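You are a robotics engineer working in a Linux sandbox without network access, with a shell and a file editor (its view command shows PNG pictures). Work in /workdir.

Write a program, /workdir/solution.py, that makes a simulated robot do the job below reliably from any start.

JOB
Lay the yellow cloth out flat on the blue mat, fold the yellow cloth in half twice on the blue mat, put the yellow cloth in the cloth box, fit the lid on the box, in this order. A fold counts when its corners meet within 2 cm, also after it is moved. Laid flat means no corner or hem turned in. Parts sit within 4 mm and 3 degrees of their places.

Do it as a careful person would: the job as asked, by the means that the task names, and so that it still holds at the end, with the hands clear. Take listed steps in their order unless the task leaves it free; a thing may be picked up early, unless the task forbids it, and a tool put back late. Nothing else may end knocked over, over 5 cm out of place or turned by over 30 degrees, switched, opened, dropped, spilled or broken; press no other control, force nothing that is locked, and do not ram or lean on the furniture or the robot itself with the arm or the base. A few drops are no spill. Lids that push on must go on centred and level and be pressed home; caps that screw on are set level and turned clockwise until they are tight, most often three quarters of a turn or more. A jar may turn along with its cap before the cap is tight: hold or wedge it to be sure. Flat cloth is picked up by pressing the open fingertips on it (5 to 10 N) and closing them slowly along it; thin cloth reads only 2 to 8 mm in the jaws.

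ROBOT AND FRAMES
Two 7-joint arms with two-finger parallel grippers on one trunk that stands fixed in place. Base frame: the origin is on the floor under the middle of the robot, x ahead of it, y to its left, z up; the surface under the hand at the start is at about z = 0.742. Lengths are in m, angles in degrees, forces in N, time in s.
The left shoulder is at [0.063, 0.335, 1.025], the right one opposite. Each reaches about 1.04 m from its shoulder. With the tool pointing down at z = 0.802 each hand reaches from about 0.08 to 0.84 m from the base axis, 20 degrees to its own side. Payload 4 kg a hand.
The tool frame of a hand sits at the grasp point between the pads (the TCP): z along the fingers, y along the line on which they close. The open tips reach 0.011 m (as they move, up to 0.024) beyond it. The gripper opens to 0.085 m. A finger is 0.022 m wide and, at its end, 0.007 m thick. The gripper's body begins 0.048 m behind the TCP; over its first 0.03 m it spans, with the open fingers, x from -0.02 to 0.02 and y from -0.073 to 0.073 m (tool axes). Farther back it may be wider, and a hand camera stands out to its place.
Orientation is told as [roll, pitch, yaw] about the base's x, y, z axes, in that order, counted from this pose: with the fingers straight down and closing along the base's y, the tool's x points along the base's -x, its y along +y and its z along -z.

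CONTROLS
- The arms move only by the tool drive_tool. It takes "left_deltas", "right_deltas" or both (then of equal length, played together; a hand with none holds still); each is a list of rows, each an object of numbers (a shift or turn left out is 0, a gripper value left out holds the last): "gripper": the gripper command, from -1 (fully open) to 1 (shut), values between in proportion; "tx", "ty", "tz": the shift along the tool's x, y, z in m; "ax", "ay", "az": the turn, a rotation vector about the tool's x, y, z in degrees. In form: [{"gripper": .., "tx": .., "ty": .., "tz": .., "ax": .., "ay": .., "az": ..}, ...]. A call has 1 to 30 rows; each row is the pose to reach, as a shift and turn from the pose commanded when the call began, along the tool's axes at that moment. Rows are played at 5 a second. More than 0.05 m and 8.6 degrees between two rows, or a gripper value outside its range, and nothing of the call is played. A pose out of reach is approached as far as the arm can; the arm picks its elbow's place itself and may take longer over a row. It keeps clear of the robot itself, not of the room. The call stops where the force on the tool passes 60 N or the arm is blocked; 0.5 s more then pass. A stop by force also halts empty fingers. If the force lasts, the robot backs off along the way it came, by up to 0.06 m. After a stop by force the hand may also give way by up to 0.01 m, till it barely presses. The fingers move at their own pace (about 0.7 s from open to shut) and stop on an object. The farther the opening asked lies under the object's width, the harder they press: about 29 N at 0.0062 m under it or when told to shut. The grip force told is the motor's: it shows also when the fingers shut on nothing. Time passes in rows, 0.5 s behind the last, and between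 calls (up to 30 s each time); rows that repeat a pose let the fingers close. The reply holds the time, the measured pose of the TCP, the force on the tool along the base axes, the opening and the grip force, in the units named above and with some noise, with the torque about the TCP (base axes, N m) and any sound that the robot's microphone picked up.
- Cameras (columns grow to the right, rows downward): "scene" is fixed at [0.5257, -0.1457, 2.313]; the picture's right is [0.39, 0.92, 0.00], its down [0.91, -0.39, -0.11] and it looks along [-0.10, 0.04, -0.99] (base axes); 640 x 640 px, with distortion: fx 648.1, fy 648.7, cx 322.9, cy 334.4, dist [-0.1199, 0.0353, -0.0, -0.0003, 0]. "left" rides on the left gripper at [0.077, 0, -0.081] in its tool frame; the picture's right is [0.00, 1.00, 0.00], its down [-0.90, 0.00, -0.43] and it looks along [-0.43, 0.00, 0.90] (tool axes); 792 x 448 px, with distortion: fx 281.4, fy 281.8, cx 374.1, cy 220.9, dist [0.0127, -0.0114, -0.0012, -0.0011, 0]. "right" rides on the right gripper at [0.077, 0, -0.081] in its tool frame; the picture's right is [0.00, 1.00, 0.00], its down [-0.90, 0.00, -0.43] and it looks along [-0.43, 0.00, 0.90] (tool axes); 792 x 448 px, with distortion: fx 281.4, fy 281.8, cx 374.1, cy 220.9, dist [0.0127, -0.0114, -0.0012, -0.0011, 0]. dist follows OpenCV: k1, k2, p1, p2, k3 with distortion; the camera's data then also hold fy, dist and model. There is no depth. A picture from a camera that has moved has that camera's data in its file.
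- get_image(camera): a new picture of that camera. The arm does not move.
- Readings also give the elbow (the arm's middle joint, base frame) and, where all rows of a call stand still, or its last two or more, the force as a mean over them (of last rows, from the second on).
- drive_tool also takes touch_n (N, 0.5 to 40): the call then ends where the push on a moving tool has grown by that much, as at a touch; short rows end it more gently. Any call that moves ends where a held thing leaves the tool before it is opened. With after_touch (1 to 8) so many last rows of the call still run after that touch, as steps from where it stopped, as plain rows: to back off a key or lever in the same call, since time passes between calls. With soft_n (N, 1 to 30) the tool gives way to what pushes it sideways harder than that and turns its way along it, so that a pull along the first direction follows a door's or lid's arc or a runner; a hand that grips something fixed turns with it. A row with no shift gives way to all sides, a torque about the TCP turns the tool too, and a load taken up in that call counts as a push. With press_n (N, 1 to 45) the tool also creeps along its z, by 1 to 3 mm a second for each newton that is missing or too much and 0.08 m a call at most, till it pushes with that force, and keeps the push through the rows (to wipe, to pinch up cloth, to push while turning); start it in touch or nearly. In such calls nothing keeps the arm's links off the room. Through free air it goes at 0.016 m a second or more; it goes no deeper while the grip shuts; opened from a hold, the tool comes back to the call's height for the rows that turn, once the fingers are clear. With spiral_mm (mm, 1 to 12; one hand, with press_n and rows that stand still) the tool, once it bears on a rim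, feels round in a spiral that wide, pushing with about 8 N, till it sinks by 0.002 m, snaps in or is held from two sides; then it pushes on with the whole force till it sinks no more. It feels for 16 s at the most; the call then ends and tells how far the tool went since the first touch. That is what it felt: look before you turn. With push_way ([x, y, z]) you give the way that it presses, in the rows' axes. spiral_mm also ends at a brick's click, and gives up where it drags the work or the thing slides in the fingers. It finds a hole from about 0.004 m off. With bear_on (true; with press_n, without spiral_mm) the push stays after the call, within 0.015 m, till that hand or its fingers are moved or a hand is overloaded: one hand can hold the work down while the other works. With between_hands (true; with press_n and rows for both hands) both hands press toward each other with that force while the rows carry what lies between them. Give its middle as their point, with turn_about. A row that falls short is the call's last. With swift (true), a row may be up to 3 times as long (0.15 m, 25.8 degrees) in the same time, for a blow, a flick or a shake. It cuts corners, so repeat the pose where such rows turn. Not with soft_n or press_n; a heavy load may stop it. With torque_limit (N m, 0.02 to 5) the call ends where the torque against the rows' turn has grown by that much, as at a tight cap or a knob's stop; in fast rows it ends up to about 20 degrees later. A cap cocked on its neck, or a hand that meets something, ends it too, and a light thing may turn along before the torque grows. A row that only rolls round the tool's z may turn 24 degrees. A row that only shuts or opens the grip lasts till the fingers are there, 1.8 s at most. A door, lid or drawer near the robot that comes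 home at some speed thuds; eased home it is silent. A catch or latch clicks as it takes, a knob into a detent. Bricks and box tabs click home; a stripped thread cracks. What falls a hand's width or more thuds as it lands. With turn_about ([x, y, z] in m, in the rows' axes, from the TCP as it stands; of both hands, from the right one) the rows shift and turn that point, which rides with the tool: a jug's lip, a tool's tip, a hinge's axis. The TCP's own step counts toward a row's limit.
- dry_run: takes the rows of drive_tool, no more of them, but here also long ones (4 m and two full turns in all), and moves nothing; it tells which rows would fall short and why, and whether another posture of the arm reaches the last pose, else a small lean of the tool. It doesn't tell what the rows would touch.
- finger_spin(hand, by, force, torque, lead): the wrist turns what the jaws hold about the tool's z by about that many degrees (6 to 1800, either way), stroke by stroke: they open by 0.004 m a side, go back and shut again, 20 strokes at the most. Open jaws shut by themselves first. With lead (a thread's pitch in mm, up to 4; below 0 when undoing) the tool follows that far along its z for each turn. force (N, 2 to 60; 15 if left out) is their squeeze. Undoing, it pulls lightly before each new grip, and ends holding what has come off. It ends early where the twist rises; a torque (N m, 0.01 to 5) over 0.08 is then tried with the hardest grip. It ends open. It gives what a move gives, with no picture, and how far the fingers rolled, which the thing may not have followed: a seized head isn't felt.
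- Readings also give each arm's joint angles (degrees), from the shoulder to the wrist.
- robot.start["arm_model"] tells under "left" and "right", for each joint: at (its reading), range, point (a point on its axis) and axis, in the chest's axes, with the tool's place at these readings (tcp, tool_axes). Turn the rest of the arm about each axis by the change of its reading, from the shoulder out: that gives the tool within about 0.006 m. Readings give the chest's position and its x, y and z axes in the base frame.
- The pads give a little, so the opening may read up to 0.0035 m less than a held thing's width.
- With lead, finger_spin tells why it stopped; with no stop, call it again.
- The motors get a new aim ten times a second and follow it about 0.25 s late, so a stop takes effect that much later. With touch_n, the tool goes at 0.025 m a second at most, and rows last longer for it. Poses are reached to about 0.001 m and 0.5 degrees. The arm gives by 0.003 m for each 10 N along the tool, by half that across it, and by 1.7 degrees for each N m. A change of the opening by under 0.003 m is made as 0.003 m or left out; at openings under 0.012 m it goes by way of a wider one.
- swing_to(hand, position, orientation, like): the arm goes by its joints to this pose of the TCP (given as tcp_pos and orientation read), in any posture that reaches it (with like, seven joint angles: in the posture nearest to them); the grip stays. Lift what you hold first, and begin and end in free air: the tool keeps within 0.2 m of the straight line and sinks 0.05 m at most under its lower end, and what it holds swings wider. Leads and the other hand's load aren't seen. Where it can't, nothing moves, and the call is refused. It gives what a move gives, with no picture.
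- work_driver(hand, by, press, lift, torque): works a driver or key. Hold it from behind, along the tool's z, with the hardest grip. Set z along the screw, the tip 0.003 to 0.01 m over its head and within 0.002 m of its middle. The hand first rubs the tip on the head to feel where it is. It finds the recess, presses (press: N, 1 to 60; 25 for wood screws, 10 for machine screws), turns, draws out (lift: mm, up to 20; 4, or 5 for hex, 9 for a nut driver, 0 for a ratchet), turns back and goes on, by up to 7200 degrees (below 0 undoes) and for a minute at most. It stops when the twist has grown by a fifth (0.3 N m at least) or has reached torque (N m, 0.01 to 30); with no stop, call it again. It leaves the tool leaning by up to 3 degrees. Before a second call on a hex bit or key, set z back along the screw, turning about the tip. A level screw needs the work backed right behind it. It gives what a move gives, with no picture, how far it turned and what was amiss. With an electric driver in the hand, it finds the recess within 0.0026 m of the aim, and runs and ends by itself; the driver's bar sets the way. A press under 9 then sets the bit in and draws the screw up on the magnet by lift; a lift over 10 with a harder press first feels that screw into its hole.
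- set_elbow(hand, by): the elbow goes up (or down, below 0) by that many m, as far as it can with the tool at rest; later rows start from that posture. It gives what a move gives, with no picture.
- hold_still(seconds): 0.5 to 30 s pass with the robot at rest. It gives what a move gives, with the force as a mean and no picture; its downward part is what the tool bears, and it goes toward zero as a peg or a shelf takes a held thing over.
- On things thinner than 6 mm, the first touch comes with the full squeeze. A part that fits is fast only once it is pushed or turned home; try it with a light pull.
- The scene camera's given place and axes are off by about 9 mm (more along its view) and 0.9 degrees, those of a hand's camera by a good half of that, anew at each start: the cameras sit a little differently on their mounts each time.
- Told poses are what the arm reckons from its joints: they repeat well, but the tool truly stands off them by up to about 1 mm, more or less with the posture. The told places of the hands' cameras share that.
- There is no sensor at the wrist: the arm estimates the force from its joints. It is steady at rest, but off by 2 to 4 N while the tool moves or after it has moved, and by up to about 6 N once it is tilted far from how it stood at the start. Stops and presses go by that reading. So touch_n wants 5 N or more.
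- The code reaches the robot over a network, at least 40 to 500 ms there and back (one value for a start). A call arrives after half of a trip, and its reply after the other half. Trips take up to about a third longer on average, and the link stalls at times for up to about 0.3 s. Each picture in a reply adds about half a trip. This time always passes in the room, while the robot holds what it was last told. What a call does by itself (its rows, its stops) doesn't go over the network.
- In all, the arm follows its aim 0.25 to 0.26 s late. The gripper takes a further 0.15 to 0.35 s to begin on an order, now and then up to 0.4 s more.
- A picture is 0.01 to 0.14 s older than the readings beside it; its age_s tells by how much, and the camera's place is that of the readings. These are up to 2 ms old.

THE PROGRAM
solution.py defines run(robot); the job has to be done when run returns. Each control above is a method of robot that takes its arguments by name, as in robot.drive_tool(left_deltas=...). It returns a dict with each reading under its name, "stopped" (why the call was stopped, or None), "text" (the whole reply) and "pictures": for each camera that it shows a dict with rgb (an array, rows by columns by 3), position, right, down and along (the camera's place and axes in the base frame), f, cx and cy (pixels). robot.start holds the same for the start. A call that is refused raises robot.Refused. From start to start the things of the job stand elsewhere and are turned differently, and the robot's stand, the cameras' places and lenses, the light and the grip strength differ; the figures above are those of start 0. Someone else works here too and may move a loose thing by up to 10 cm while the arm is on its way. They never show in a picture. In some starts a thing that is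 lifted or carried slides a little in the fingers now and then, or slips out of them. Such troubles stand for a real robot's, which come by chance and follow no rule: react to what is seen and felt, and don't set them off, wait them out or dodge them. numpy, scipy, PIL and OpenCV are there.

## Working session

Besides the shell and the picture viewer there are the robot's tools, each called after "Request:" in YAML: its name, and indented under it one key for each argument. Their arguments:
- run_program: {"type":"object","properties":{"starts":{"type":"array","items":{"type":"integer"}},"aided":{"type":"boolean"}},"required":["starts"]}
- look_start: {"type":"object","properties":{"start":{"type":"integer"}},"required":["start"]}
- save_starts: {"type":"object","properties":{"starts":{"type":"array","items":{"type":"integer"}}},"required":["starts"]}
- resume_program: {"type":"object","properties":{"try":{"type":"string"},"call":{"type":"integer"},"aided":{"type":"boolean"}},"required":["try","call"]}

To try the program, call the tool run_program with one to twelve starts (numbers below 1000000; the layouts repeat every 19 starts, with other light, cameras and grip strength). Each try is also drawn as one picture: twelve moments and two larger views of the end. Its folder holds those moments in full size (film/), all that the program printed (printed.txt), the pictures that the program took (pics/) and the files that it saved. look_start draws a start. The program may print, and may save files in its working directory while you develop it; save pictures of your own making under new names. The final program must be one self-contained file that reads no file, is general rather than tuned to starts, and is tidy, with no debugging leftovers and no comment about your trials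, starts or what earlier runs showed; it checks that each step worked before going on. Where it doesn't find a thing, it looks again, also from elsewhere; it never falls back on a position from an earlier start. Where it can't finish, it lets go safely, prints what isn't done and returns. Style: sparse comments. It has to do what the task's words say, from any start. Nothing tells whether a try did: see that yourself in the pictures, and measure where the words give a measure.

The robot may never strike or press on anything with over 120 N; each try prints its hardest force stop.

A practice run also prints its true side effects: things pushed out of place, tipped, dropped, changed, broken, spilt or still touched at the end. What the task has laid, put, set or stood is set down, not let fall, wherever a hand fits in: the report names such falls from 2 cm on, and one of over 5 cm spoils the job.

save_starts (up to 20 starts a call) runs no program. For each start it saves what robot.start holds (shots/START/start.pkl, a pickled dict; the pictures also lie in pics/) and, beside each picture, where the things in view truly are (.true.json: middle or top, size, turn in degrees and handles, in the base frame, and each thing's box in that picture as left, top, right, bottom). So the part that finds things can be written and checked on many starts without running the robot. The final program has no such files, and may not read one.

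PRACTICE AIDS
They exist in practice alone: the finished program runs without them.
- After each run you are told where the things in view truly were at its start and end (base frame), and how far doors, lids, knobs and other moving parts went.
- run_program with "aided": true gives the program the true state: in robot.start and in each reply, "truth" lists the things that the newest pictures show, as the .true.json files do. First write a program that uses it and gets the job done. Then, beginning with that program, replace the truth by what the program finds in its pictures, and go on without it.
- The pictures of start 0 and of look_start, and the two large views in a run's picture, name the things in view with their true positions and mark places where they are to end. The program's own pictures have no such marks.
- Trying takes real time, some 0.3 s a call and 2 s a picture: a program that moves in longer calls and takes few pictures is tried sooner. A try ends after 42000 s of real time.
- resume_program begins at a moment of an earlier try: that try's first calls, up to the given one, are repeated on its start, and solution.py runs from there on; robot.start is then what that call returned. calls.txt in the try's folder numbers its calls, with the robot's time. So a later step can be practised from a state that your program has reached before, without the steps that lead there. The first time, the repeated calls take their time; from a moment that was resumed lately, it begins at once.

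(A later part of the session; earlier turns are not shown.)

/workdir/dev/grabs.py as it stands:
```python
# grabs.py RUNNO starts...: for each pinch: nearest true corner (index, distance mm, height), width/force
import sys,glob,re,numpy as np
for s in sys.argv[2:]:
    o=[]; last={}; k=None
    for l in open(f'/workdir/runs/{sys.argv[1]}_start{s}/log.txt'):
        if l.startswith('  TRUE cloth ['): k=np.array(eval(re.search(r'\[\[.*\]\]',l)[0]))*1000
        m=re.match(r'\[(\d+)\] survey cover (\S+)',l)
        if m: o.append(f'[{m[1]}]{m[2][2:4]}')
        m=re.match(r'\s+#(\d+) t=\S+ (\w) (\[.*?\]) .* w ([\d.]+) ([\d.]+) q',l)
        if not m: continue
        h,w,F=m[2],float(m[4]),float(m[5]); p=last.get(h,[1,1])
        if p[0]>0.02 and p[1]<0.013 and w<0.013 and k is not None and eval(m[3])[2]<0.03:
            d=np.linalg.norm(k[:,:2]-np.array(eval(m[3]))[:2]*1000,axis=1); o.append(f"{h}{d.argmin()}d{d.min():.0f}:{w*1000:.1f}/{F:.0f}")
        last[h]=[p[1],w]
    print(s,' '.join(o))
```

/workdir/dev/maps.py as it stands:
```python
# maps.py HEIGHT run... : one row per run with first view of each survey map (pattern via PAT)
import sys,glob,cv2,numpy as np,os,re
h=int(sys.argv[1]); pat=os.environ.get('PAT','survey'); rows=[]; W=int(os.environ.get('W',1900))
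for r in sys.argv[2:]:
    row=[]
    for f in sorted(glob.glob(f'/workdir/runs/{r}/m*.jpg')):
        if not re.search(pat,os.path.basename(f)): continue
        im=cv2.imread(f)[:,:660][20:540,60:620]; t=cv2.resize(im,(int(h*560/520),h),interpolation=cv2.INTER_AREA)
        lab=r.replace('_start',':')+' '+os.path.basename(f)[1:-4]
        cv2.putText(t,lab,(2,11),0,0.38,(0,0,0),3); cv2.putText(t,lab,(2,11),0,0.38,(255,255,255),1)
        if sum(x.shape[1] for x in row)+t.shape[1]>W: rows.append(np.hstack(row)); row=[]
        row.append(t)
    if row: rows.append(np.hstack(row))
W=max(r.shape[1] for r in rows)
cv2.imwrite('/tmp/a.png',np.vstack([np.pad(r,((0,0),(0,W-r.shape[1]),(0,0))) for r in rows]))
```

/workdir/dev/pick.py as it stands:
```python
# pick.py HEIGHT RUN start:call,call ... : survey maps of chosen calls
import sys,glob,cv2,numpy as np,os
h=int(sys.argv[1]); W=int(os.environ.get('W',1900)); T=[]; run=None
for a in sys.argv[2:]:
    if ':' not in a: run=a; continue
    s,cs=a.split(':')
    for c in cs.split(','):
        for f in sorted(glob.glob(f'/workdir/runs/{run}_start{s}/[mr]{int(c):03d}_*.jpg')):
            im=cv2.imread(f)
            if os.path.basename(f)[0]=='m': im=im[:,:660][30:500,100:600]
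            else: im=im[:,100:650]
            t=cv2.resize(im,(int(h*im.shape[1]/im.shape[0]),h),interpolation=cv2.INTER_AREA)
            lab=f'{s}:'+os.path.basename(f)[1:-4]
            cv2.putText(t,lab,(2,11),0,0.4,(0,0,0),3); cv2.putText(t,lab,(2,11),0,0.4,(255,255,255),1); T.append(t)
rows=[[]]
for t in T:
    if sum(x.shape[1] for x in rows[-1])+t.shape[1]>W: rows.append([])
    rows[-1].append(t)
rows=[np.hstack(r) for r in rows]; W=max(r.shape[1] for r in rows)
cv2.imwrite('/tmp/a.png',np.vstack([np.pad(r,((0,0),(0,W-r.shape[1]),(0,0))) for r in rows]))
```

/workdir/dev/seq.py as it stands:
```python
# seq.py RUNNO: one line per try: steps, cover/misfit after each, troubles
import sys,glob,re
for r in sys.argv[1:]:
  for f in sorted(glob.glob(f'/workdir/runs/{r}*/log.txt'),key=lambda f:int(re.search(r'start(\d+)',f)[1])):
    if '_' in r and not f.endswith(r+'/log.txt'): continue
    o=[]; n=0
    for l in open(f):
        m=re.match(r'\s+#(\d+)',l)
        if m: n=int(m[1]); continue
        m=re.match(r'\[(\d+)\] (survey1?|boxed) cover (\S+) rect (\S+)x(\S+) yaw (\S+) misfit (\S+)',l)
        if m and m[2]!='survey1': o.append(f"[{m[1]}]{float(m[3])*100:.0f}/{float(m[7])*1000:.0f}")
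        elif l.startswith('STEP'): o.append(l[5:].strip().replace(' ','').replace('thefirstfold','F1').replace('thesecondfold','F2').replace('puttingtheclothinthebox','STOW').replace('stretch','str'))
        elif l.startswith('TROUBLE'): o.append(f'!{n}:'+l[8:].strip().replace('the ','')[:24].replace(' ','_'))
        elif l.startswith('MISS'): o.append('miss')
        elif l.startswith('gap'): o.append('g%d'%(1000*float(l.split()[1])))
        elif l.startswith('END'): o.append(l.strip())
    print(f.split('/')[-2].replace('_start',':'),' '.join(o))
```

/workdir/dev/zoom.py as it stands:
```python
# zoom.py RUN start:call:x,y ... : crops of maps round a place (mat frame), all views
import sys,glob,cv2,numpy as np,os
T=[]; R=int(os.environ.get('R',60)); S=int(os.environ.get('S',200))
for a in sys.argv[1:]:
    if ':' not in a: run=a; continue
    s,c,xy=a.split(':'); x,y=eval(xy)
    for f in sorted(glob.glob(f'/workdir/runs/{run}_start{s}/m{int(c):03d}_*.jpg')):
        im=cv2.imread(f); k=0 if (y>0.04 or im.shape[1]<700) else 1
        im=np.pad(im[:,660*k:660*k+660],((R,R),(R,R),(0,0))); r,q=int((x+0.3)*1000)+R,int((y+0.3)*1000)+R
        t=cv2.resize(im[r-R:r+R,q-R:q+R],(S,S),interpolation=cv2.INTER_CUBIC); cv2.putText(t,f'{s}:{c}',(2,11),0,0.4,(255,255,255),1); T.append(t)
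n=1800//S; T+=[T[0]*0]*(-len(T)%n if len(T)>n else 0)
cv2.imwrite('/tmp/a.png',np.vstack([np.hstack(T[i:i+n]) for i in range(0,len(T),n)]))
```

Request:
run_program:
  starts: [0,2,3,5,6,7,8,9,10,12,14,16]
  aided: true

```text
start 0: the program ran to its end; ended at 529 s after 260 calls; force stops 0; side effects: none; picture: runs/035_start0/film.png
truly, at the start (base frame, m): yellow cloth middle [0.453, -0.203, 0.761], its own corners [[0.423, -0.176, 0.743], [0.344, -0.227, 0.75], [0.434, -0.273, 0.743], [0.575, -0.105, 0.743]], 25% lying open; blue mat top [0.453, -0.121, 0.742], turned 178.0 degrees; cloth box top [0.396, -0.464, 0.746], turned -92.0 degrees; box lid middle [0.485, 0.258, 0.761], turned -78.0 degrees; cloth box middle [0.396, -0.464, 0.764], turned -92.0 degrees
truly, at the end (base frame, m): yellow cloth middle [0.462, -0.095, 0.753], its own corners [[0.446, 0.015, 0.745], [0.467, -0.048, 0.75], [0.361, -0.039, 0.743], [0.347, -0.039, 0.743]], 28% lying open; blue mat top [0.453, -0.121, 0.742], turned 178.0 degrees; cloth box top [0.396, -0.464, 0.746], turned -92.0 degrees; box lid middle [0.385, 0.31, 0.761], turned -91.0 degrees; cloth box middle [0.396, -0.464, 0.764], turned -92.0 degrees
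  ^^^^^^^^^^^^^^^^^^^^^^^^^^^^^^^^
RuntimeError: call limit

start 2: the program ran to its end; ended at 343 s after 202 calls; force stops 0; side effects: viewport cloth on the floor; picture: runs/035_start2/film.png
truly, at the start (base frame, m): yellow cloth middle [0.472, -0.063, 0.759], its own corners [[0.447, -0.051, 0.743], [0.395, -0.132, 0.749], [0.512, -0.124, 0.743], [0.536, 0.07, 0.743]], 26% lying open; blue mat top [0.538, -0.014, 0.742], turned 179.0 degrees; cloth box top [0.487, -0.358, 0.746], turned -91.0 degrees; box lid middle [0.523, 0.3, 0.761], turned -30.0 degrees; cloth box middle [0.487, -0.358, 0.764], turned -91.0 degrees
truly, at the end (base frame, m): blue mat top [0.538, -0.014, 0.742], turned 179.0 degrees; cloth box top [0.487, -0.358, 0.746], turned -91.0 degrees; box lid middle [0.465, 0.418, 0.761], turned -1.0 degrees; cloth box middle [0.487, -0.358, 0.764], turned -91.0 degrees; flanged steel tube middle [0.511, 0.637, 0.77], turned -91.0 degrees; short steel stub middle [0.431, 0.634, 0.758], turned -91.0 degrees; small copper blank middle [0.615, 0.618, 0.77], turned -1.0 degrees; flanged steel tube middle [0.442, 0.708, 0.77], turned -91.0 degrees; bronze bellows middle [0.522, 0.712, 0.777], turned -91.0 degrees; small copper blank middle [0.615, 0.662, 0.77], turned -1.0 degrees; large steel blank middle [0.616, 0.706, 0.777], turned -1.0 degrees
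Not done: laying the cloth flat, the first fold, the second fold, putting the cloth in the box, fitting the lid (the cloth is not in sight).

start 3: the program ran to its end; ended at 175 s after 88 calls; force stops 0; side effects: viewport cloth on the floor; picture: runs/035_start3/film.png
truly, at the start (base frame, m): yellow cloth middle [0.557, -0.044, 0.762], its own corners [[0.52, -0.025, 0.743], [0.468, -0.076, 0.762], [0.552, -0.115, 0.748], [0.678, 0.067, 0.744]], 22% lying open; blue mat top [0.593, -0.047, 0.742], turned 173.0 degrees; cloth box top [0.505, -0.383, 0.746], turned -97.0 degrees; box lid middle [0.71, 0.291, 0.761], turned 74.0 degrees; cloth box middle [0.505, -0.383, 0.764], turned -97.0 degrees; short steel stub middle [0.555, 0.608, 0.758], turned -97.0 degrees; flanged steel tube middle [0.574, 0.682, 0.77], turned -97.0 degrees; flanged steel tube middle [0.635, 0.604, 0.77], turned -97.0 degrees; bronze bellows middle [0.578, 0.757, 0.777], turned -97.0 degrees; bronze bellows middle [0.654, 0.677, 0.777], turned -97.0 degrees; flanged steel tube middle [0.658, 0.752, 0.77], turned -97.0 degrees; small copper blank middle [0.736, 0.573, 0.77], turned -7.0 degrees; small copper blank middle [0.741, 0.617, 0.77], turned -7.0 degrees; large steel blank middle [0.746, 0.661, 0.777], turned -7.0 degrees; large steel blank middle [0.752, 0.704, 0.777], turned -7.0 degrees; blank holder middle [0.748, 0.661, 0.754], turned -97.0 degrees
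truly, at the end (base frame, m): blue mat top [0.593, -0.047, 0.742], turned 173.0 degrees; cloth box top [0.505, -0.383, 0.746], turned -97.0 degrees; box lid middle [0.567, 0.391, 0.761], turned 83.0 degrees; cloth box middle [0.505, -0.383, 0.764], turned -97.0 degrees; flanged steel tube middle [0.635, 0.604, 0.77], turned -97.0 degrees; short steel stub middle [0.555, 0.608, 0.758], turned -97.0 degrees; small copper blank middle [0.736, 0.573, 0.77], turned -7.0 degrees; flanged steel tube middle [0.574, 0.682, 0.77], turned -97.0 degrees; bronze bellows middle [0.654, 0.677, 0.777], turned -97.0 degrees; small copper blank middle [0.741, 0.617, 0.77], turned -7.0 degrees; large steel blank middle [0.746, 0.661, 0.777], turned -7.0 degrees
Not done: laying the cloth flat, the first fold, the second fold, putting the cloth in the box, fitting the lid (the cloth is not in sight).

start 5: the program ran to its end; ended at 423 s after 226 calls; force stops 0; side effects: viewport cloth on the floor; picture: runs/035_start5/film.png
truly, at the start (base frame, m): yellow cloth middle [0.586, 0.03, 0.761], its own corners [[0.542, 0.056, 0.743], [0.5, -0.036, 0.754], [0.602, -0.052, 0.743], [0.661, 0.177, 0.743]], 33% lying open; blue mat top [0.526, 0.081, 0.742], turned -173.0 degrees; cloth box top [0.521, -0.266, 0.746], turned -83.0 degrees; box lid middle [0.477, 0.416, 0.761], turned -56.0 degrees; cloth box middle [0.521, -0.266, 0.764], turned -83.0 degrees
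truly, at the end (base frame, m): blue mat top [0.526, 0.081, 0.742], turned -173.0 degrees; cloth box top [0.521, -0.266, 0.746], turned -83.0 degrees; box lid middle [0.396, 0.498, 0.761], turned -83.0 degrees; cloth box middle [0.521, -0.266, 0.764], turned -83.0 degrees; flanged steel tube middle [0.41, 0.723, 0.77], turned -83.0 degrees; short steel stub middle [0.332, 0.708, 0.758], turned -83.0 degrees; small copper blank middle [0.516, 0.718, 0.77], turned 7.0 degrees; flanged steel tube middle [0.332, 0.784, 0.77], turned -83.0 degrees; bronze bellows middle [0.411, 0.799, 0.777], turned -83.0 degrees; small copper blank middle [0.51, 0.761, 0.77], turned 7.0 degrees; large steel blank middle [0.505, 0.805, 0.777], turned 7.0 degrees
Not done: laying the cloth flat, the first fold, the second fold, putting the cloth in the box, fitting the lid (the cloth is not in sight).

start 6: the program ran to its end; ended at 146 s after 87 calls; force stops 0; side effects: viewport cloth on the floor; picture: runs/035_start6/film.png
truly, at the start (base frame, m): yellow cloth middle [0.549, 0.107, 0.761], its own corners [[0.512, 0.133, 0.742], [0.448, 0.062, 0.752], [0.546, 0.023, 0.743], [0.656, 0.195, 0.743]], 29% lying open; blue mat top [0.567, 0.136, 0.742], turned -173.0 degrees; cloth box top [0.56, -0.212, 0.746], turned -83.0 degrees; box lid middle [0.563, 0.466, 0.761], turned 149.0 degrees; cloth box middle [0.56, -0.212, 0.764], turned -83.0 degrees
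truly, at the end (base frame, m): yellow cloth middle [0.24, 0.303, 0.014], its own corners [[0.297, 0.243, 0.001], [0.209, 0.281, 0.0], [0.357, 0.331, 0.001], [0.176, 0.275, 0.004]], 21% lying open; blue mat top [0.567, 0.136, 0.742], turned -173.0 degrees; cloth box top [0.56, -0.212, 0.746], turned -83.0 degrees; box lid middle [0.439, 0.555, 0.761], turned -174.0 degrees; cloth box middle [0.56, -0.212, 0.764], turned -83.0 degrees; flanged steel tube middle [0.457, 0.779, 0.77], turned -83.0 degrees; short steel stub middle [0.378, 0.765, 0.758], turned -83.0 degrees; small copper blank middle [0.562, 0.772, 0.77], turned 7.0 degrees; flanged steel tube middle [0.379, 0.84, 0.77], turned -83.0 degrees; bronze bellows middle [0.458, 0.854, 0.777], turned -83.0 degrees; small copper blank middle [0.557, 0.816, 0.77], turned 7.0 degrees; large steel blank middle [0.552, 0.86, 0.777], turned 6.0 degrees
Not done: laying the cloth flat, the first fold, the second fold, putting the cloth in the box, fitting the lid (the cloth is not in sight).

start 7: the program ran to its end; ended at 163 s after 89 calls; force stops 0; side effects: viewport cloth on the floor; picture: runs/035_start7/film.png
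truly, at the start (base frame, m): yellow cloth middle [0.402, -0.094, 0.76], its own corners [[0.37, -0.073, 0.743], [0.302, -0.135, 0.757], [0.418, -0.166, 0.743], [0.466, 0.047, 0.743]], 29% lying open; blue mat top [0.456, -0.074, 0.742], turned -177.0 degrees; cloth box top [0.43, -0.42, 0.746], turned -87.0 degrees; box lid middle [0.505, 0.264, 0.761], turned 142.0 degrees; cloth box middle [0.43, -0.42, 0.764], turned -87.0 degrees
truly, at the end (base frame, m): blue mat top [0.456, -0.074, 0.742], turned -177.0 degrees; cloth box top [0.43, -0.42, 0.746], turned -87.0 degrees; box lid middle [0.351, 0.351, 0.761], turned -176.0 degrees; cloth box middle [0.43, -0.42, 0.764], turned -87.0 degrees; flanged steel tube middle [0.381, 0.574, 0.77], turned -87.0 degrees; short steel stub middle [0.302, 0.564, 0.758], turned -87.0 degrees; small copper blank middle [0.486, 0.562, 0.77], turned 3.0 degrees; flanged steel tube middle [0.307, 0.64, 0.77], turned -87.0 degrees; small copper blank middle [0.483, 0.606, 0.77], turned 3.0 degrees; bronze bellows middle [0.387, 0.649, 0.777], turned -87.0 degrees; large steel blank middle [0.481, 0.65, 0.777], turned 3.0 degrees
Not done: laying the cloth flat, the first fold, the second fold, putting the cloth in the box, fitting the lid (the cloth is not in sight).

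start 8: the program ran to its end; ended at 530 s after 260 calls; force stops 0; side effects: none; picture: runs/035_start8/film.png
truly, at the start (base frame, m): yellow cloth middle [0.378, -0.008, 0.762], its own corners [[0.351, 0.022, 0.742], [0.291, -0.063, 0.745], [0.365, -0.087, 0.743], [0.484, 0.103, 0.743]], 26% lying open; blue mat top [0.446, 0.025, 0.742], turned -177.0 degrees; cloth box top [0.419, -0.322, 0.746], turned -87.0 degrees; box lid middle [0.429, 0.371, 0.761], turned -14.0 degrees; cloth box middle [0.419, -0.322, 0.764], turned -87.0 degrees
truly, at the end (base frame, m): yellow cloth middle [0.419, -0.307, 0.75], its own corners [[0.346, -0.217, 0.747], [0.336, -0.221, 0.751], [0.329, -0.222, 0.753], [0.344, -0.234, 0.752]], 27% lying open; blue mat top [0.446, 0.025, 0.742], turned -177.0 degrees; cloth box top [0.419, -0.322, 0.746], turned -87.0 degrees; box lid middle [0.42, -0.322, 0.799], turned 3.0 degrees; cloth box middle [0.419, -0.322, 0.764], turned -87.0 degrees; flanged steel tube middle [0.374, 0.673, 0.77], turned -87.0 degrees; short steel stub middle [0.294, 0.663, 0.758], turned -87.0 degrees; small copper blank middle [0.478, 0.661, 0.77], turned 3.0 degrees; flanged steel tube middle [0.3, 0.739, 0.77], turned -87.0 degrees; small copper blank middle [0.476, 0.705, 0.77], turned 3.0 degrees; bronze bellows middle [0.379, 0.748, 0.777], turned -87.0 degrees; green gauge lead middle [0.938, -0.202, 0.745]; large steel blank middle [0.473, 0.749, 0.777], turned 3.0 degrees
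  ^^^^^^^^^^^^^^^^^^^^^^^^^^^^^^^^
RuntimeError: call limit

start 9: the program ran to its end; ended at 139 s after 87 calls; force stops 0; side effects: viewport cloth on the floor; picture: runs/035_start9/film.png
truly, at the start (base frame, m): yellow cloth middle [0.618, 0.098, 0.761], its own corners [[0.58, 0.123, 0.743], [0.517, 0.055, 0.752], [0.611, 0.02, 0.743], [0.758, 0.184, 0.743]], 25% lying open; blue mat top [0.644, 0.049, 0.742], turned -175.0 degrees; cloth box top [0.627, -0.298, 0.746], turned -85.0 degrees; box lid middle [0.669, 0.429, 0.761], turned -168.0 degrees; cloth box middle [0.627, -0.298, 0.764], turned -85.0 degrees
truly, at the end (base frame, m): yellow cloth middle [0.311, 0.163, 0.015], its own corners [[0.325, 0.162, 0.001], [0.199, 0.176, 0.005], [0.368, 0.182, 0.011], [0.406, 0.099, 0.003]], 23% lying open; blue mat top [0.644, 0.049, 0.742], turned -175.0 degrees; cloth box top [0.627, -0.298, 0.746], turned -85.0 degrees; box lid middle [0.528, 0.471, 0.761], turned -175.0 degrees; cloth box middle [0.627, -0.298, 0.764], turned -85.0 degrees; flanged steel tube middle [0.552, 0.695, 0.77], turned -85.0 degrees; short steel stub middle [0.473, 0.683, 0.758], turned -85.0 degrees; small copper blank middle [0.657, 0.686, 0.77], turned 5.0 degrees; flanged steel tube middle [0.476, 0.759, 0.77], turned -85.0 degrees; small copper blank middle [0.653, 0.73, 0.77], turned 5.0 degrees; bronze bellows middle [0.555, 0.77, 0.777], turned -85.0 degrees; large steel blank middle [0.649, 0.773, 0.777], turned 5.0 degrees
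Not done: laying the cloth flat, the first fold, the second fold, putting the cloth in the box, fitting the lid (the cloth is not in sight).

start 10: the program ran to its end; ended at 139 s after 89 calls; force stops 0; side effects: viewport cloth on the floor; picture: runs/035_start10/film.png
truly, at the start (base frame, m): yellow cloth middle [0.454, 0.008, 0.759], its own corners [[0.424, 0.048, 0.742], [0.358, -0.033, 0.751], [0.498, -0.059, 0.747], [0.517, 0.138, 0.746]], 31% lying open; blue mat top [0.461, -0.048, 0.742], turned -176.0 degrees; cloth box top [0.436, -0.394, 0.746], turned -86.0 degrees; box lid middle [0.404, 0.31, 0.761], turned -125.0 degrees; cloth box middle [0.436, -0.394, 0.764], turned -86.0 degrees
truly, at the end (base frame, m): blue mat top [0.461, -0.048, 0.742], turned -176.0 degrees; cloth box top [0.436, -0.394, 0.746], turned -86.0 degrees; box lid middle [0.355, 0.376, 0.761], turned -84.0 degrees; cloth box middle [0.436, -0.394, 0.764], turned -86.0 degrees; flanged steel tube middle [0.384, 0.6, 0.77], turned -86.0 degrees; short steel stub middle [0.304, 0.59, 0.758], turned -86.0 degrees; small copper blank middle [0.488, 0.588, 0.77], turned 4.0 degrees; flanged steel tube middle [0.309, 0.665, 0.77], turned -86.0 degrees; small copper blank middle [0.486, 0.632, 0.77], turned 4.0 degrees; bronze bellows middle [0.389, 0.675, 0.777], turned -86.0 degrees; large steel blank middle [0.483, 0.676, 0.777], turned 4.0 degrees
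Not done: laying the cloth flat, the first fold, the second fold, putting the cloth in the box, fitting the lid (the cloth is not in sight).

start 12: the program ran to its end; ended at 159 s after 87 calls; force stops 0; side effects: viewport cloth on the floor; picture: runs/035_start12/film.png
truly, at the start (base frame, m): yellow cloth middle [0.636, 0.013, 0.762], its own corners [[0.592, 0.039, 0.743], [0.527, -0.019, 0.751], [0.628, -0.054, 0.743], [0.736, 0.151, 0.743]], 27% lying open; blue mat top [0.575, 0.044, 0.742], turned 178.0 degrees; cloth box top [0.514, -0.298, 0.746], turned -92.0 degrees; box lid middle [0.633, 0.344, 0.761], turned 72.0 degrees; cloth box middle [0.514, -0.298, 0.764], turned -92.0 degrees
truly, at the end (base frame, m): yellow cloth middle [0.264, 0.234, 0.014], its own corners [[0.241, 0.235, 0.002], [0.212, 0.14, 0.002], [0.321, 0.335, 0.001], [0.333, 0.276, 0.01]], 23% lying open; blue mat top [0.575, 0.044, 0.742], turned 178.0 degrees; cloth box top [0.514, -0.298, 0.746], turned -92.0 degrees; box lid middle [0.514, 0.479, 0.761], turned 87.0 degrees; cloth box middle [0.514, -0.298, 0.764], turned -92.0 degrees; flanged steel tube middle [0.567, 0.696, 0.77], turned -92.0 degrees; short steel stub middle [0.487, 0.694, 0.758], turned -92.0 degrees; small copper blank middle [0.67, 0.674, 0.77], turned -2.0 degrees; flanged steel tube middle [0.5, 0.769, 0.77], turned -92.0 degrees; bronze bellows middle [0.58, 0.771, 0.777], turned -92.0 degrees; small copper blank middle [0.672, 0.717, 0.77], turned -2.0 degrees; large steel blank middle [0.674, 0.761, 0.777], turned -2.0 degrees
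Not done: laying the cloth flat, the first fold, the second fold, putting the cloth in the box, fitting the lid (the cloth is not in sight).

start 14: the program ran to its end; ended at 143 s after 89 calls; force stops 0; side effects: viewport cloth on the floor; picture: runs/035_start14/film.png
truly, at the start (base frame, m): yellow cloth middle [0.558, -0.072, 0.765], its own corners [[0.532, -0.048, 0.742], [0.47, -0.13, 0.751], [0.571, -0.126, 0.759], [0.689, 0.025, 0.745]], 22% lying open; blue mat top [0.543, -0.043, 0.742], turned -179.0 degrees; cloth box top [0.504, -0.388, 0.746], turned -89.0 degrees; box lid middle [0.577, 0.323, 0.761], turned -31.0 degrees; cloth box middle [0.504, -0.388, 0.764], turned -89.0 degrees
truly, at the end (base frame, m): blue mat top [0.543, -0.043, 0.742], turned -179.0 degrees; cloth box top [0.504, -0.388, 0.746], turned -89.0 degrees; box lid middle [0.452, 0.386, 0.761], turned 0.0 degrees; cloth box middle [0.504, -0.388, 0.764], turned -89.0 degrees; flanged steel tube middle [0.491, 0.607, 0.77], turned -89.0 degrees; short steel stub middle [0.411, 0.6, 0.758], turned -89.0 degrees; small copper blank middle [0.595, 0.591, 0.77], turned 1.0 degrees; flanged steel tube middle [0.419, 0.675, 0.77], turned -89.0 degrees; bronze bellows middle [0.499, 0.682, 0.777], turned -89.0 degrees; small copper blank middle [0.594, 0.635, 0.77], turned 1.0 degrees; large steel blank middle [0.593, 0.679, 0.777], turned 1.0 degrees
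Not done: laying the cloth flat, the first fold, the second fold, putting the cloth in the box, fitting the lid (the cloth is not in sight).

start 16: the program ran to its end; ended at 137 s after 88 calls; force stops 0; side effects: viewport cloth on the floor; picture: runs/035_start16/film.png
truly, at the start (base frame, m): yellow cloth middle [0.583, 0.064, 0.76], its own corners [[0.541, 0.092, 0.743], [0.497, -0.011, 0.768], [0.575, -0.011, 0.743], [0.711, 0.192, 0.743]], 31% lying open; blue mat top [0.609, 0.085, 0.742], turned -177.0 degrees; cloth box top [0.582, -0.261, 0.746], turned -87.0 degrees; box lid middle [0.606, 0.395, 0.761], turned 53.0 degrees; cloth box middle [0.582, -0.261, 0.764], turned -87.0 degrees
truly, at the end (base frame, m): yellow cloth middle [0.285, 0.279, 0.014], its own corners [[0.314, 0.296, 0.001], [0.219, 0.251, 0.017], [0.387, 0.314, 0.001], [0.337, 0.287, 0.005]], 22% lying open; blue mat top [0.609, 0.085, 0.742], turned -177.0 degrees; cloth box top [0.582, -0.261, 0.746], turned -87.0 degrees; box lid middle [0.507, 0.511, 0.761], turned 93.0 degrees; cloth box middle [0.582, -0.261, 0.764], turned -87.0 degrees; flanged steel tube middle [0.535, 0.733, 0.77], turned -87.0 degrees; short steel stub middle [0.455, 0.723, 0.758], turned -87.0 degrees; small copper blank middle [0.639, 0.721, 0.77], turned 3.0 degrees; flanged steel tube middle [0.461, 0.799, 0.77], turned -87.0 degrees; small copper blank middle [0.637, 0.765, 0.77], turned 3.0 degrees; bronze bellows middle [0.54, 0.808, 0.777], turned -87.0 degrees; large steel blank middle [0.634, 0.809, 0.777], turned 3.0 degrees
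Not done: laying the cloth flat, the first fold, the second fold, putting the cloth in the box, fitting the lid (the cloth is not in sight).
```

```bash
cd /workdir; python3 dev/seq.py 035; python3 dev/folds.py 035 | cut -c1-170; grep -h "GRIP [12]" -B3 runs/035*/log.txt | grep GRIP | tr '\n' ';'; grep ENDS runs/035*/log.txt; PAT='survey' python3 dev/maps.py 150 035_start0 035_start2 035_start5 035_start8; cp /tmp/a.png /tmp/b.png; python3 - <<'EOF'
import glob,cv2,numpy as np,os
T=[]
for s in (3,6,7,9,10,12,14,16):
    for f in sorted(glob.glob(f'/workdir/runs/035_start{s}/m*survey*.jpg'))[:3]:
        t=cv2.resize(cv2.imread(f)[:,:660][0:540,60:620],(156,150),interpolation=cv2.INTER_AREA); cv2.putText(t,f'{s}:'+os.path.basename(f)[1:4],(2,11),0,0.4,(255,255,255),1); T.append(t)
a=np.vstack([np.hstack(T[:12]),np.hstack(T[12:])]); b=cv2.imread('/tmp/b.png'); W=max(a.shape[1],b.shape[1])
cv2.imwrite('/tmp/a.png',np.vstack([np.pad(r,((0,0),(0,W-r.shape[1]),(0,0))) for r in (b,a)]))
EOF
```

```text
035:0 [38]24/58 open miss g295 g330 [95]13/116 open g283 g302 [148]23/82 open g373 g263 [197]60/13 draw [206]99/12 F1 ENDS left 0.165 0.168 ENDS right 0.162 0.159 [225]50/8 F2 ENDS left 0.168 0.172 ENDS right 0.165 0.169
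035:2 [38]25/45 open miss !47:cloth_is_no_longer_where [56]26/52 open g197 [92]60/31 draw [101]99/13 F1 ENDS left 0.163 0.163 ENDS right 0.16 0.163 [120]50/10 F2 ENDS left 0.17 0.172 ENDS right 0.168 0.173 [153]30/33 open g361 !184:cloth_is_not_in_sight END 0
035:3 [38]22/74 open g264 !70:cloth_is_not_in_sight END 0
035:5 [38]31/64 open g229 g269 [87]62/24 draw [96]100/5 F1 ENDS left 0.162 0.162 ENDS right 0.161 0.163 [115]51/5 F2 ENDS left 0.164 0.161 ENDS right 0.164 0.166 [148]25/13 STOW !163:fingers_did_not_gather_a [171]22/31 [175]24/24 open g353 !206:cloth_is_not_in_sight END 0
035:6 [38]27/53 open g322 !69:cloth_is_not_in_sight END 0
035:7 [38]27/67 open g356 !69:cloth_is_not_in_sight END 0
035:8 [38]25/51 open miss !70:stopped_in_row_16_(left_ [79]33/66 open g304 [117]39/30 edge10 g306 [135]66/26 draw [144]100/9 F1 ENDS left 0.163 0.159 ENDS right 0.161 0.169 [163]52/10 F2 ENDS left 0.167 0.165 ENDS right 0.162 0.163 [198]26/12 STOW [220]26/11
035:9 [38]24/89 open g250 !69:cloth_is_not_in_sight END 0
035:10 [38]30/56 open g369 !69:cloth_is_not_in_sight END 0
035:12 [38]27/67 open g304 !69:cloth_is_not_in_sight END 0
035:14 [38]21/81 open g339 !69:cloth_is_not_in_sight END 0
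035:16 [38]30/83 open g347 !70:cloth_is_not_in_sight END 0
0 first  [206] 358x354@0 (135 212 1) (124 -129 1) (-219 -132 7) (-220 210 1) top 0.007 gaps []
       -- 216 pinch (192 151 1) (49 -161 1) (-240 -50 7) (-101 276 1) top 30 1.9/29 1.9/28
       -- 220 hang (-186 229 23) (-198 -112 35) (-207 -120 24) (-186 228 23) top 199 1.9/29 1.9/29
    -> [225] 181x357@11 (-98 235 1) (-94 -108 4) (-112 -116 8) (-106 232 1) top 0.015 gaps [8,20]
0 second
       -- 249 pinch (-101 221 2) (-87 -102 5) (-104 -104 8) (-109 208 1) top 30 1.9/29 1.1/29
       -- 253 hang (0 138 1) (15 89 9) (-88 150 14) (-86 180 14) top 199 1.9/29 1.1/29
2 first  [101] 358x355@2 (145 214 1) (129 -127 1) (-211 -133 1) (-209 213 8) top 0.012 gaps []
       -- 111 pinch (197 155 1) (60 -160 1) (-230 -59 1) (-103 270 8) top 30 2.1/33 2.1/33
       -- 115 hang (-159 240 22) (-189 -100 37) (-195 -109 22) (-200 230 25) top 199 2.1/33 2.1/33
    -> [120] 180x358@22 (-100 244 1) (-92 -101 6) (-110 -108 11) (-108 238 9) top 0.015 gaps [12,20]
2 second
       -- 144 pinch (-95 233 1) (-86 -95 7) (-104 -95 7) (-98 220 10) top 34 1.6/30 2.1/33
       -- 148 hang (-26 144 1) (6 111 11) (-89 160 23) (-94 191 28) top 198 1.6/30 2.1/33
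    -> [153] 207x205@18 (-45 141 1) (-3 103 9) (-98 96 1) (-101 100 8) top 0.027 gaps [9,57,69,70,95,99]
5 first  [96] 358x355@-1 (133 219 1) (134 -136 4) (-223 -131 5) (-221 219 3) top 0.005 gaps []
       -- 106 pinch (196 155 1) (54 -172 4) (-241 -41 5) (-98 283 3) top 30 2.1/26 2.1/26
       -- 110 hang (-162 240 23) (-160 -113 24) (-183 -113 21) (-185 236 25) top 200 2.1/26 2.1/26
    -> [115] 182x359@25 (-100 241 1) (-106 -114 1) (-108 -113 6) (-103 240 3) top 0.012 gaps [3,5]
5 second
       -- 139 pinch (-97 224 1) (-99 -99 1) (-100 -96 5) (-96 221 3) top 38 1.5/25 3.3/26
       -- 143 hang (-97 174 20) (-92 168 20) (-93 141 29) (-92 186 28) top 203 1.5/26 3.3/26
    -> [148] 180x182@26 (-99 107 3) (-91 103 1) (-97 90 1) (-97 104 5) top 0.021 gaps [4,7,8,14,14,17]
5 ing th
       -- 159 gather (-102 102 3) (-96 101 2) (-100 87 1) (-100 95 5) top 57 83.7/0 2.7/26
       TROUBLE the fingers did not gather all layers 83.7/0 69.9/0
    -> [171] 179x171@27 (-97 108 3) (-91 104 1) (-95 91 1) (-95 98 5) top 0.042 gaps [7,8,8,10,14,17]
8 first  [144] 357x356@3 (-215 -147 2) (128 -138 28) (144 205 1) (-206 204 1) top 0.028 gaps []
       -- 154 pinch (-236 -73 2) (58 -170 28) (192 148 1) (-107 257 1) top 29 2.1/18 2.1/21
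       -- 158 hang (-165 -123 21) (-136 -115 31) (-160 235 24) (-158 230 26) top 199 2.1/17 2.1/21
    -> [163] 184x360@20 (-94 -122 2) (-92 -118 1) (-83 237 4) (-87 232 3) top 0.015 gaps [5,7]
8 second
       -- 188 pinch (-92 -102 2) (-92 -104 1) (-88 218 5) (-89 202 2) top 33 2.1/21 3.5/21
       -- 192 hang (-64 133 13) (-72 156 21) (-83 166 19) (-83 162 40) top 199 2.1/21 3.5/21
    -> [198] 186x181@17 (-66 100 1) (-73 97 4) (-85 97 6) (-83 83 3) top 0.020 gaps [8,11,15,17,20,25]
8 ing th
       -- 209 gather (-61 105 1) (-69 102 4) (-81 102 7) (-76 87 4) top 52 85.1/0 4.6/12
    -> [220] 184x184@-2 (-104 -240 5) (-115 -244 9) (-122 -245 11) (-107 -257 10) top 0.035 gaps [7,11,15,17,18,19]
GRIP 0 r:6.5/16;GRIP 1 r:1.9/11;GRIP 0 r:10.8/26;GRIP 1 r:1.9/5;GRIP 2 r:1.9/29;GRIP 0 r:2.0/8;GRIP 1 r:2.0/28;GRIP 0 l:2.3/6;GRIP 1 l:2.3/10;GRIP 0 r:2.4/7;GRIP 1 r:2.1/20;GRIP 0 l:2.1/19 r:2.1/7;GRIP 1 r:2.1/21;GRIP 0 l:2.1/8 r:3.5/21;GRIP 1 l:2.1/21;runs/035_start0/log.txt:ENDS left 0.165 0.168
runs/035_start0/log.txt:ENDS right 0.162 0.159
runs/035_start0/log.txt:ENDS left 0.168 0.172
runs/035_start0/log.txt:ENDS right 0.165 0.169
runs/035_start2/log.txt:ENDS left 0.163 0.163
runs/035_start2/log.txt:ENDS right 0.16 0.163
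runs/035_start2/log.txt:ENDS left 0.17 0.172
runs/035_start2/log.txt:ENDS right 0.168 0.173
runs/035_start5/log.txt:ENDS left 0.162 0.162
runs/035_start5/log.txt:ENDS right 0.161 0.163
runs/035_start5/log.txt:ENDS left 0.164 0.161
runs/035_start5/log.txt:ENDS right 0.164 0.166
runs/035_start8/log.txt:ENDS left 0.163 0.159
runs/035_start8/log.txt:ENDS right 0.161 0.169
runs/035_start8/log.txt:ENDS left 0.167 0.165
runs/035_start8/log.txt:ENDS right 0.162 0.163Traceback (most recent call last):
  File "<stdin>", line 6, in <module>
    return _nx.concatenate(arrs, 0, dtype=dtype, casting=casting)
           ~~~~~~~~~~~~~~~^^^^^^^^^^^^^^^^^^^^^^^^^^^^^^^^^^^^^^^
ValueError: all the input array dimensions except for the concatenation axis must match exactly, but along dimension 1, the array at index 0 has size 1872 and the array at index 1 has size 624
```

View /tmp/a.png

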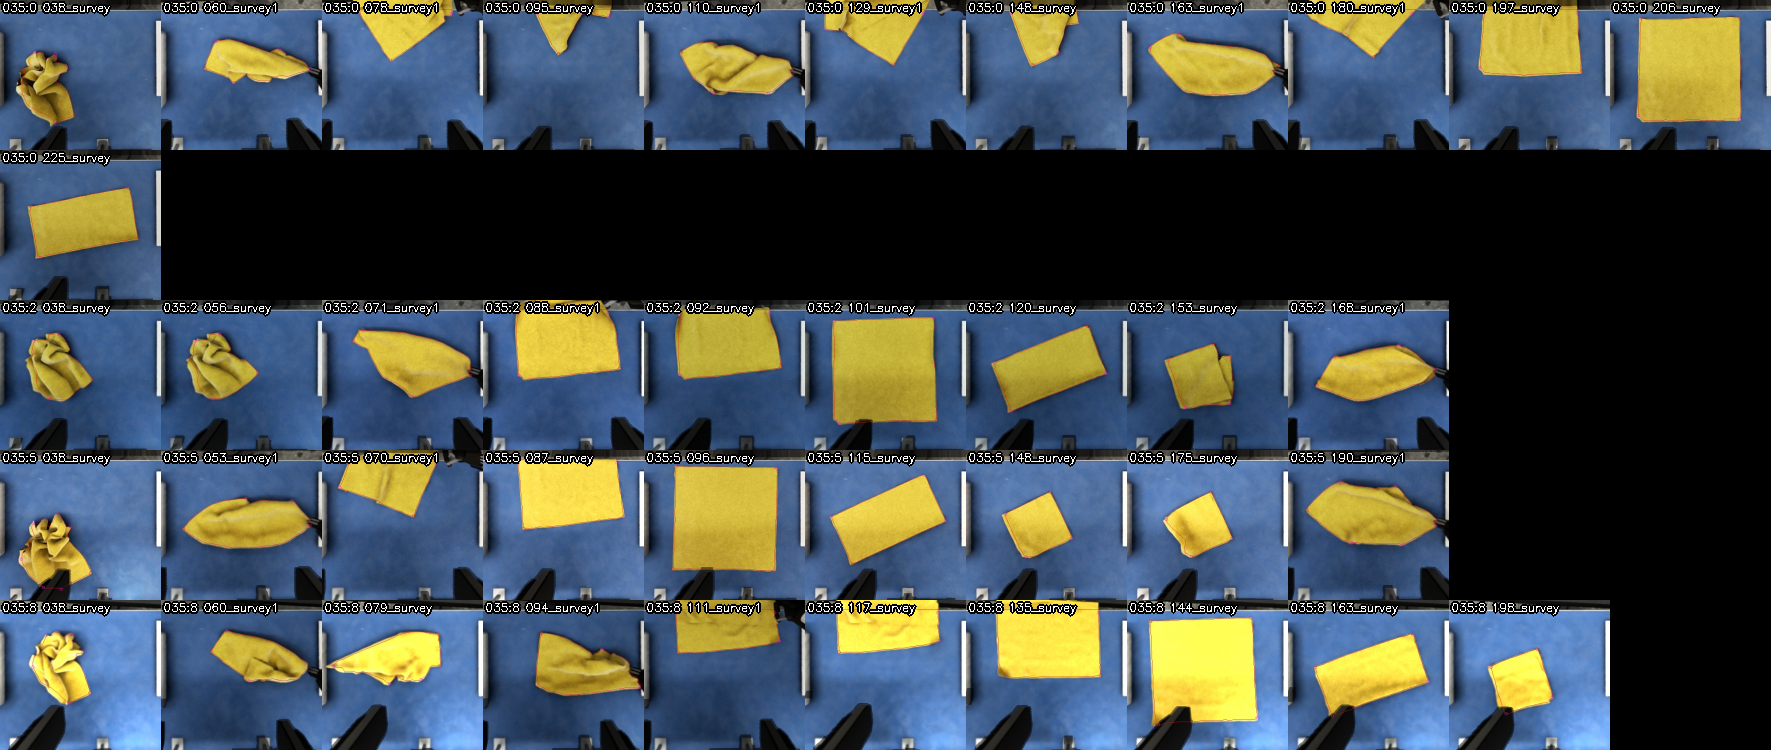

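```bash
cd /workdir && R=45 S=225 python3 dev/zoom.py 035 0:197:-0.03,-0.12 0:206:0.12,-0.12 2:88:0,-0.12 2:92:0,-0.12 2:101:0.13,-0.12 8:135:-0.01,-0.12 8:144:0.13,-0.12 5:96:0.13,-0.12; cp /tmp/a.png /tmp/b.png; python3 dev/pick.py 290 035 0:243,249,253 2:138,144,148 5:133,139,143 8:181,182,188,192; python3 - <<'EOF'
import cv2,numpy as np
a,b=cv2.imread('/tmp/a.png'),cv2.imread('/tmp/b.png'); W=max(a.shape[1],b.shape[1])
cv2.imwrite('/tmp/a.png',np.vstack([np.pad(r,((0,0),(0,W-r.shape[1]),(0,0))) for r in (b,a)]))
EOF
python3 dev/grabs.py 035 0 2 5 8 | cut -c1-330; for s in 0 2 8; do grep "TRUE cloth \[" runs/035_start$s/log.txt | head -11 | cut -c14-130 | tr -d ' '; echo; done
```

```text
0 [38]23 l3d49:0.0/23 l3d43:1.1/29 r0d56:6.5/16 r0d54:1.9/29 [95]13 l1d65:1.9/29 r2d17:10.8/26 r2d53:1.9/29 [148]23 l3d46:1.9/28 r1d98:1.9/29 r2d52:1.9/29 [197]60 l0d29:0.0/23 r1d17:0.0/23 [206]98 l3d178:1.9/29 r1d163:1.9/28 [225]50 l1d214:1.9/29 r1d165:1.1/29
2 [38]25 l3d51:0.0/24 [56]26 l3d52:2.1/32 r2d41:2.8/13 [92]60 l0d28:0.0/25 r1d19:0.0/26 [101]99 l3d176:2.1/33 r1d163:2.1/33 [120]50 l1d213:1.6/30 r1d167:2.1/33 [153]29 l2d48:2.1/33 r1d80:2.1/33
5 [38]30 l3d51:2.1/26 r0d47:2.1/26 r2d54:2.1/26 [87]61 l0d29:0.0/19 r1d27:0.0/21 [96]00 l0d178:2.1/26 r1d177:2.1/26 [115]51 l0d238:1.5/25 r2d178:3.3/26 [148]25 r2d141:2.7/26 [175]23 l2d45:2.1/23 r2d154:2.4/22
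8 [38]24 l3d52:0.0/16 l3d46:0.7/21 r1d69:2.4/7 [79]33 l2d41:2.1/18 r1d52:2.1/18 [117]38 l2d32:2.1/19 r0d55:2.1/7 [135]65 l2d31:0.0/16 r1d18:0.0/15 [144]99 l3d176:2.1/18 r1d164:2.1/21 [163]51 l1d231:2.1/8 r3d175:3.5/21 [198]25 r3d143:4.6/12 r3d464:0.0/16
[[-0.03,-0.057,0.001],[-0.107,-0.11,0.008],[-0.016,-0.154,0.001],[0.12,0.019,0.001]]open0.25top0.069g
[[0.009,0.009,0.001],[-0.042,-0.09,0.006],[-0.058,0.168,0.001],[-0.071,0.204,0.001]]open0.27top0.062g
[[-0.067,-0.002,0.001],[-0.251,-0.129,-0.005],[-0.145,0.075,0.004],[-0.224,0.207,0.001]]open0.48top0.0
[[-0.279,-0.113,-0.027],[-0.09,0.022,0.001],[-0.27,0.015,-0.002],[-0.221,0.196,0.001]]open0.34top0.032
[[-0.028,0.15,0.001],[-0.028,0.26,0.0],[-0.003,0.017,0.005],[-0.097,-0.114,0.009]]open0.39top0.043gap
[[-0.177,-0.045,0.006],[-0.283,0.18,-0.001],[-0.053,0.066,0.001],[-0.179,-0.172,0.001]]open0.49top0.04
[[-0.199,0.152,0.001],[-0.286,0.206,-0.04],[-0.276,-0.115,-0.018],[-0.054,-0.01,0.007]]open0.41top0.03
[[-0.061,0.084,0.001],[-0.112,-0.163,0.012],[-0.037,0.087,0.001],[-0.052,0.289,0.002]]open0.49top0.034
[[-0.175,-0.015,0.001],[-0.254,-0.193,0.004],[-0.08,0.056,0.003],[-0.313,0.252,0.003]]open0.54top0.049
[[-0.028,0.22,0.001],[-0.041,-0.117,0.001],[-0.268,-0.102,-0.006],[-0.296,0.213,0.002]]open0.77top0.02
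[[0.135,0.212,0.001],[0.124,-0.129,0.001],[-0.219,-0.132,0.007],[-0.22,0.21,0.001]]open0.98top0.007ga

[[-0.091,-0.039,0.001],[-0.142,-0.121,0.007],[-0.025,-0.112,0.001],[-0.004,0.083,0.001]]open0.26top0.0
[[-0.091,-0.039,0.001],[-0.142,-0.121,0.007],[-0.018,-0.112,0.001],[-0.028,0.098,0.001]]open0.27top0.0
[[-0.065,0.042,0.011],[-0.137,-0.134,0.001],[-0.018,0.076,0.001],[-0.028,0.273,0.001]]open0.46top0.036
[[-0.042,0.235,0.001],[-0.02,-0.102,0.001],[-0.26,-0.034,-0.031],[-0.279,0.141,0.003]]open0.74top0.043
[[-0.045,0.237,0.001],[-0.022,-0.101,0.001],[-0.294,-0.112,-0.097],[-0.29,0.161,-0.132]]open0.64top0.0
[[0.138,0.219,0.001],[0.134,-0.123,0.001],[-0.207,-0.141,0.001],[-0.217,0.206,0.008]]open0.98top0.012
[[-0.185,0.189,0.001],[-0.048,-0.129,0.006],[-0.062,-0.142,0.011],[-0.19,0.181,0.009]]open0.5top0.015
[[-0.087,0.121,0.001],[-0.035,0.097,0.009],[-0.123,0.061,0.001],[-0.128,0.064,0.008]]open0.29top0.027
[[-0.039,0.109,0.001],[-0.003,-0.125,0.009],[-0.076,0.061,0.0],[-0.038,0.278,0.001]]open0.41top0.038g

[[-0.095,0.001,0.0],[-0.16,-0.08,0.003],[-0.087,-0.108,0.001],[0.042,0.075,0.001]]open0.26top0.067gap
[[-0.058,0.016,0.001],[-0.102,-0.067,0.005],[-0.008,0.048,0.001],[-0.055,0.216,0.001]]open0.29top0.053
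[[-0.011,-0.013,0.001],[-0.03,-0.163,0.007],[-0.048,0.088,0.013],[-0.053,0.171,0.007]]open0.34top0.041
[[-0.098,-0.048,0.001],[0.015,0.002,0.002],[-0.018,0.296,0.001],[-0.085,0.169,0.001]]open0.41top0.062
[[-0.096,-0.123,0.001],[-0.215,-0.113,0.009],[-0.196,0.225,0.001],[-0.138,0.225,0.016]]open0.56top0.04
[[-0.096,-0.123,0.001],[-0.215,-0.113,0.009],[-0.195,0.224,0.001],[-0.138,0.225,0.017]]open0.57top0.02
[[-0.27,-0.134,-0.015],[-0.032,-0.105,0.031],[-0.014,0.227,0.001],[-0.283,0.211,0.014]]open0.85top0.03
[[-0.207,-0.159,0.002],[0.136,-0.132,0.028],[0.134,0.213,0.001],[-0.217,0.193,0.001]]open1.0top0.028g
[[-0.047,-0.148,0.002],[-0.046,-0.143,0.001],[-0.16,0.195,0.004],[-0.162,0.188,0.003]]open0.51top0.015
[[-0.093,0.077,0.001],[-0.099,0.072,0.004],[-0.11,0.068,0.006],[-0.104,0.055,0.003]]open0.26top0.020g
[[-0.113,-0.237,0.005],[-0.124,-0.24,0.009],[-0.131,-0.241,0.011],[-0.116,-0.254,0.01]]open0.27top0.03
```

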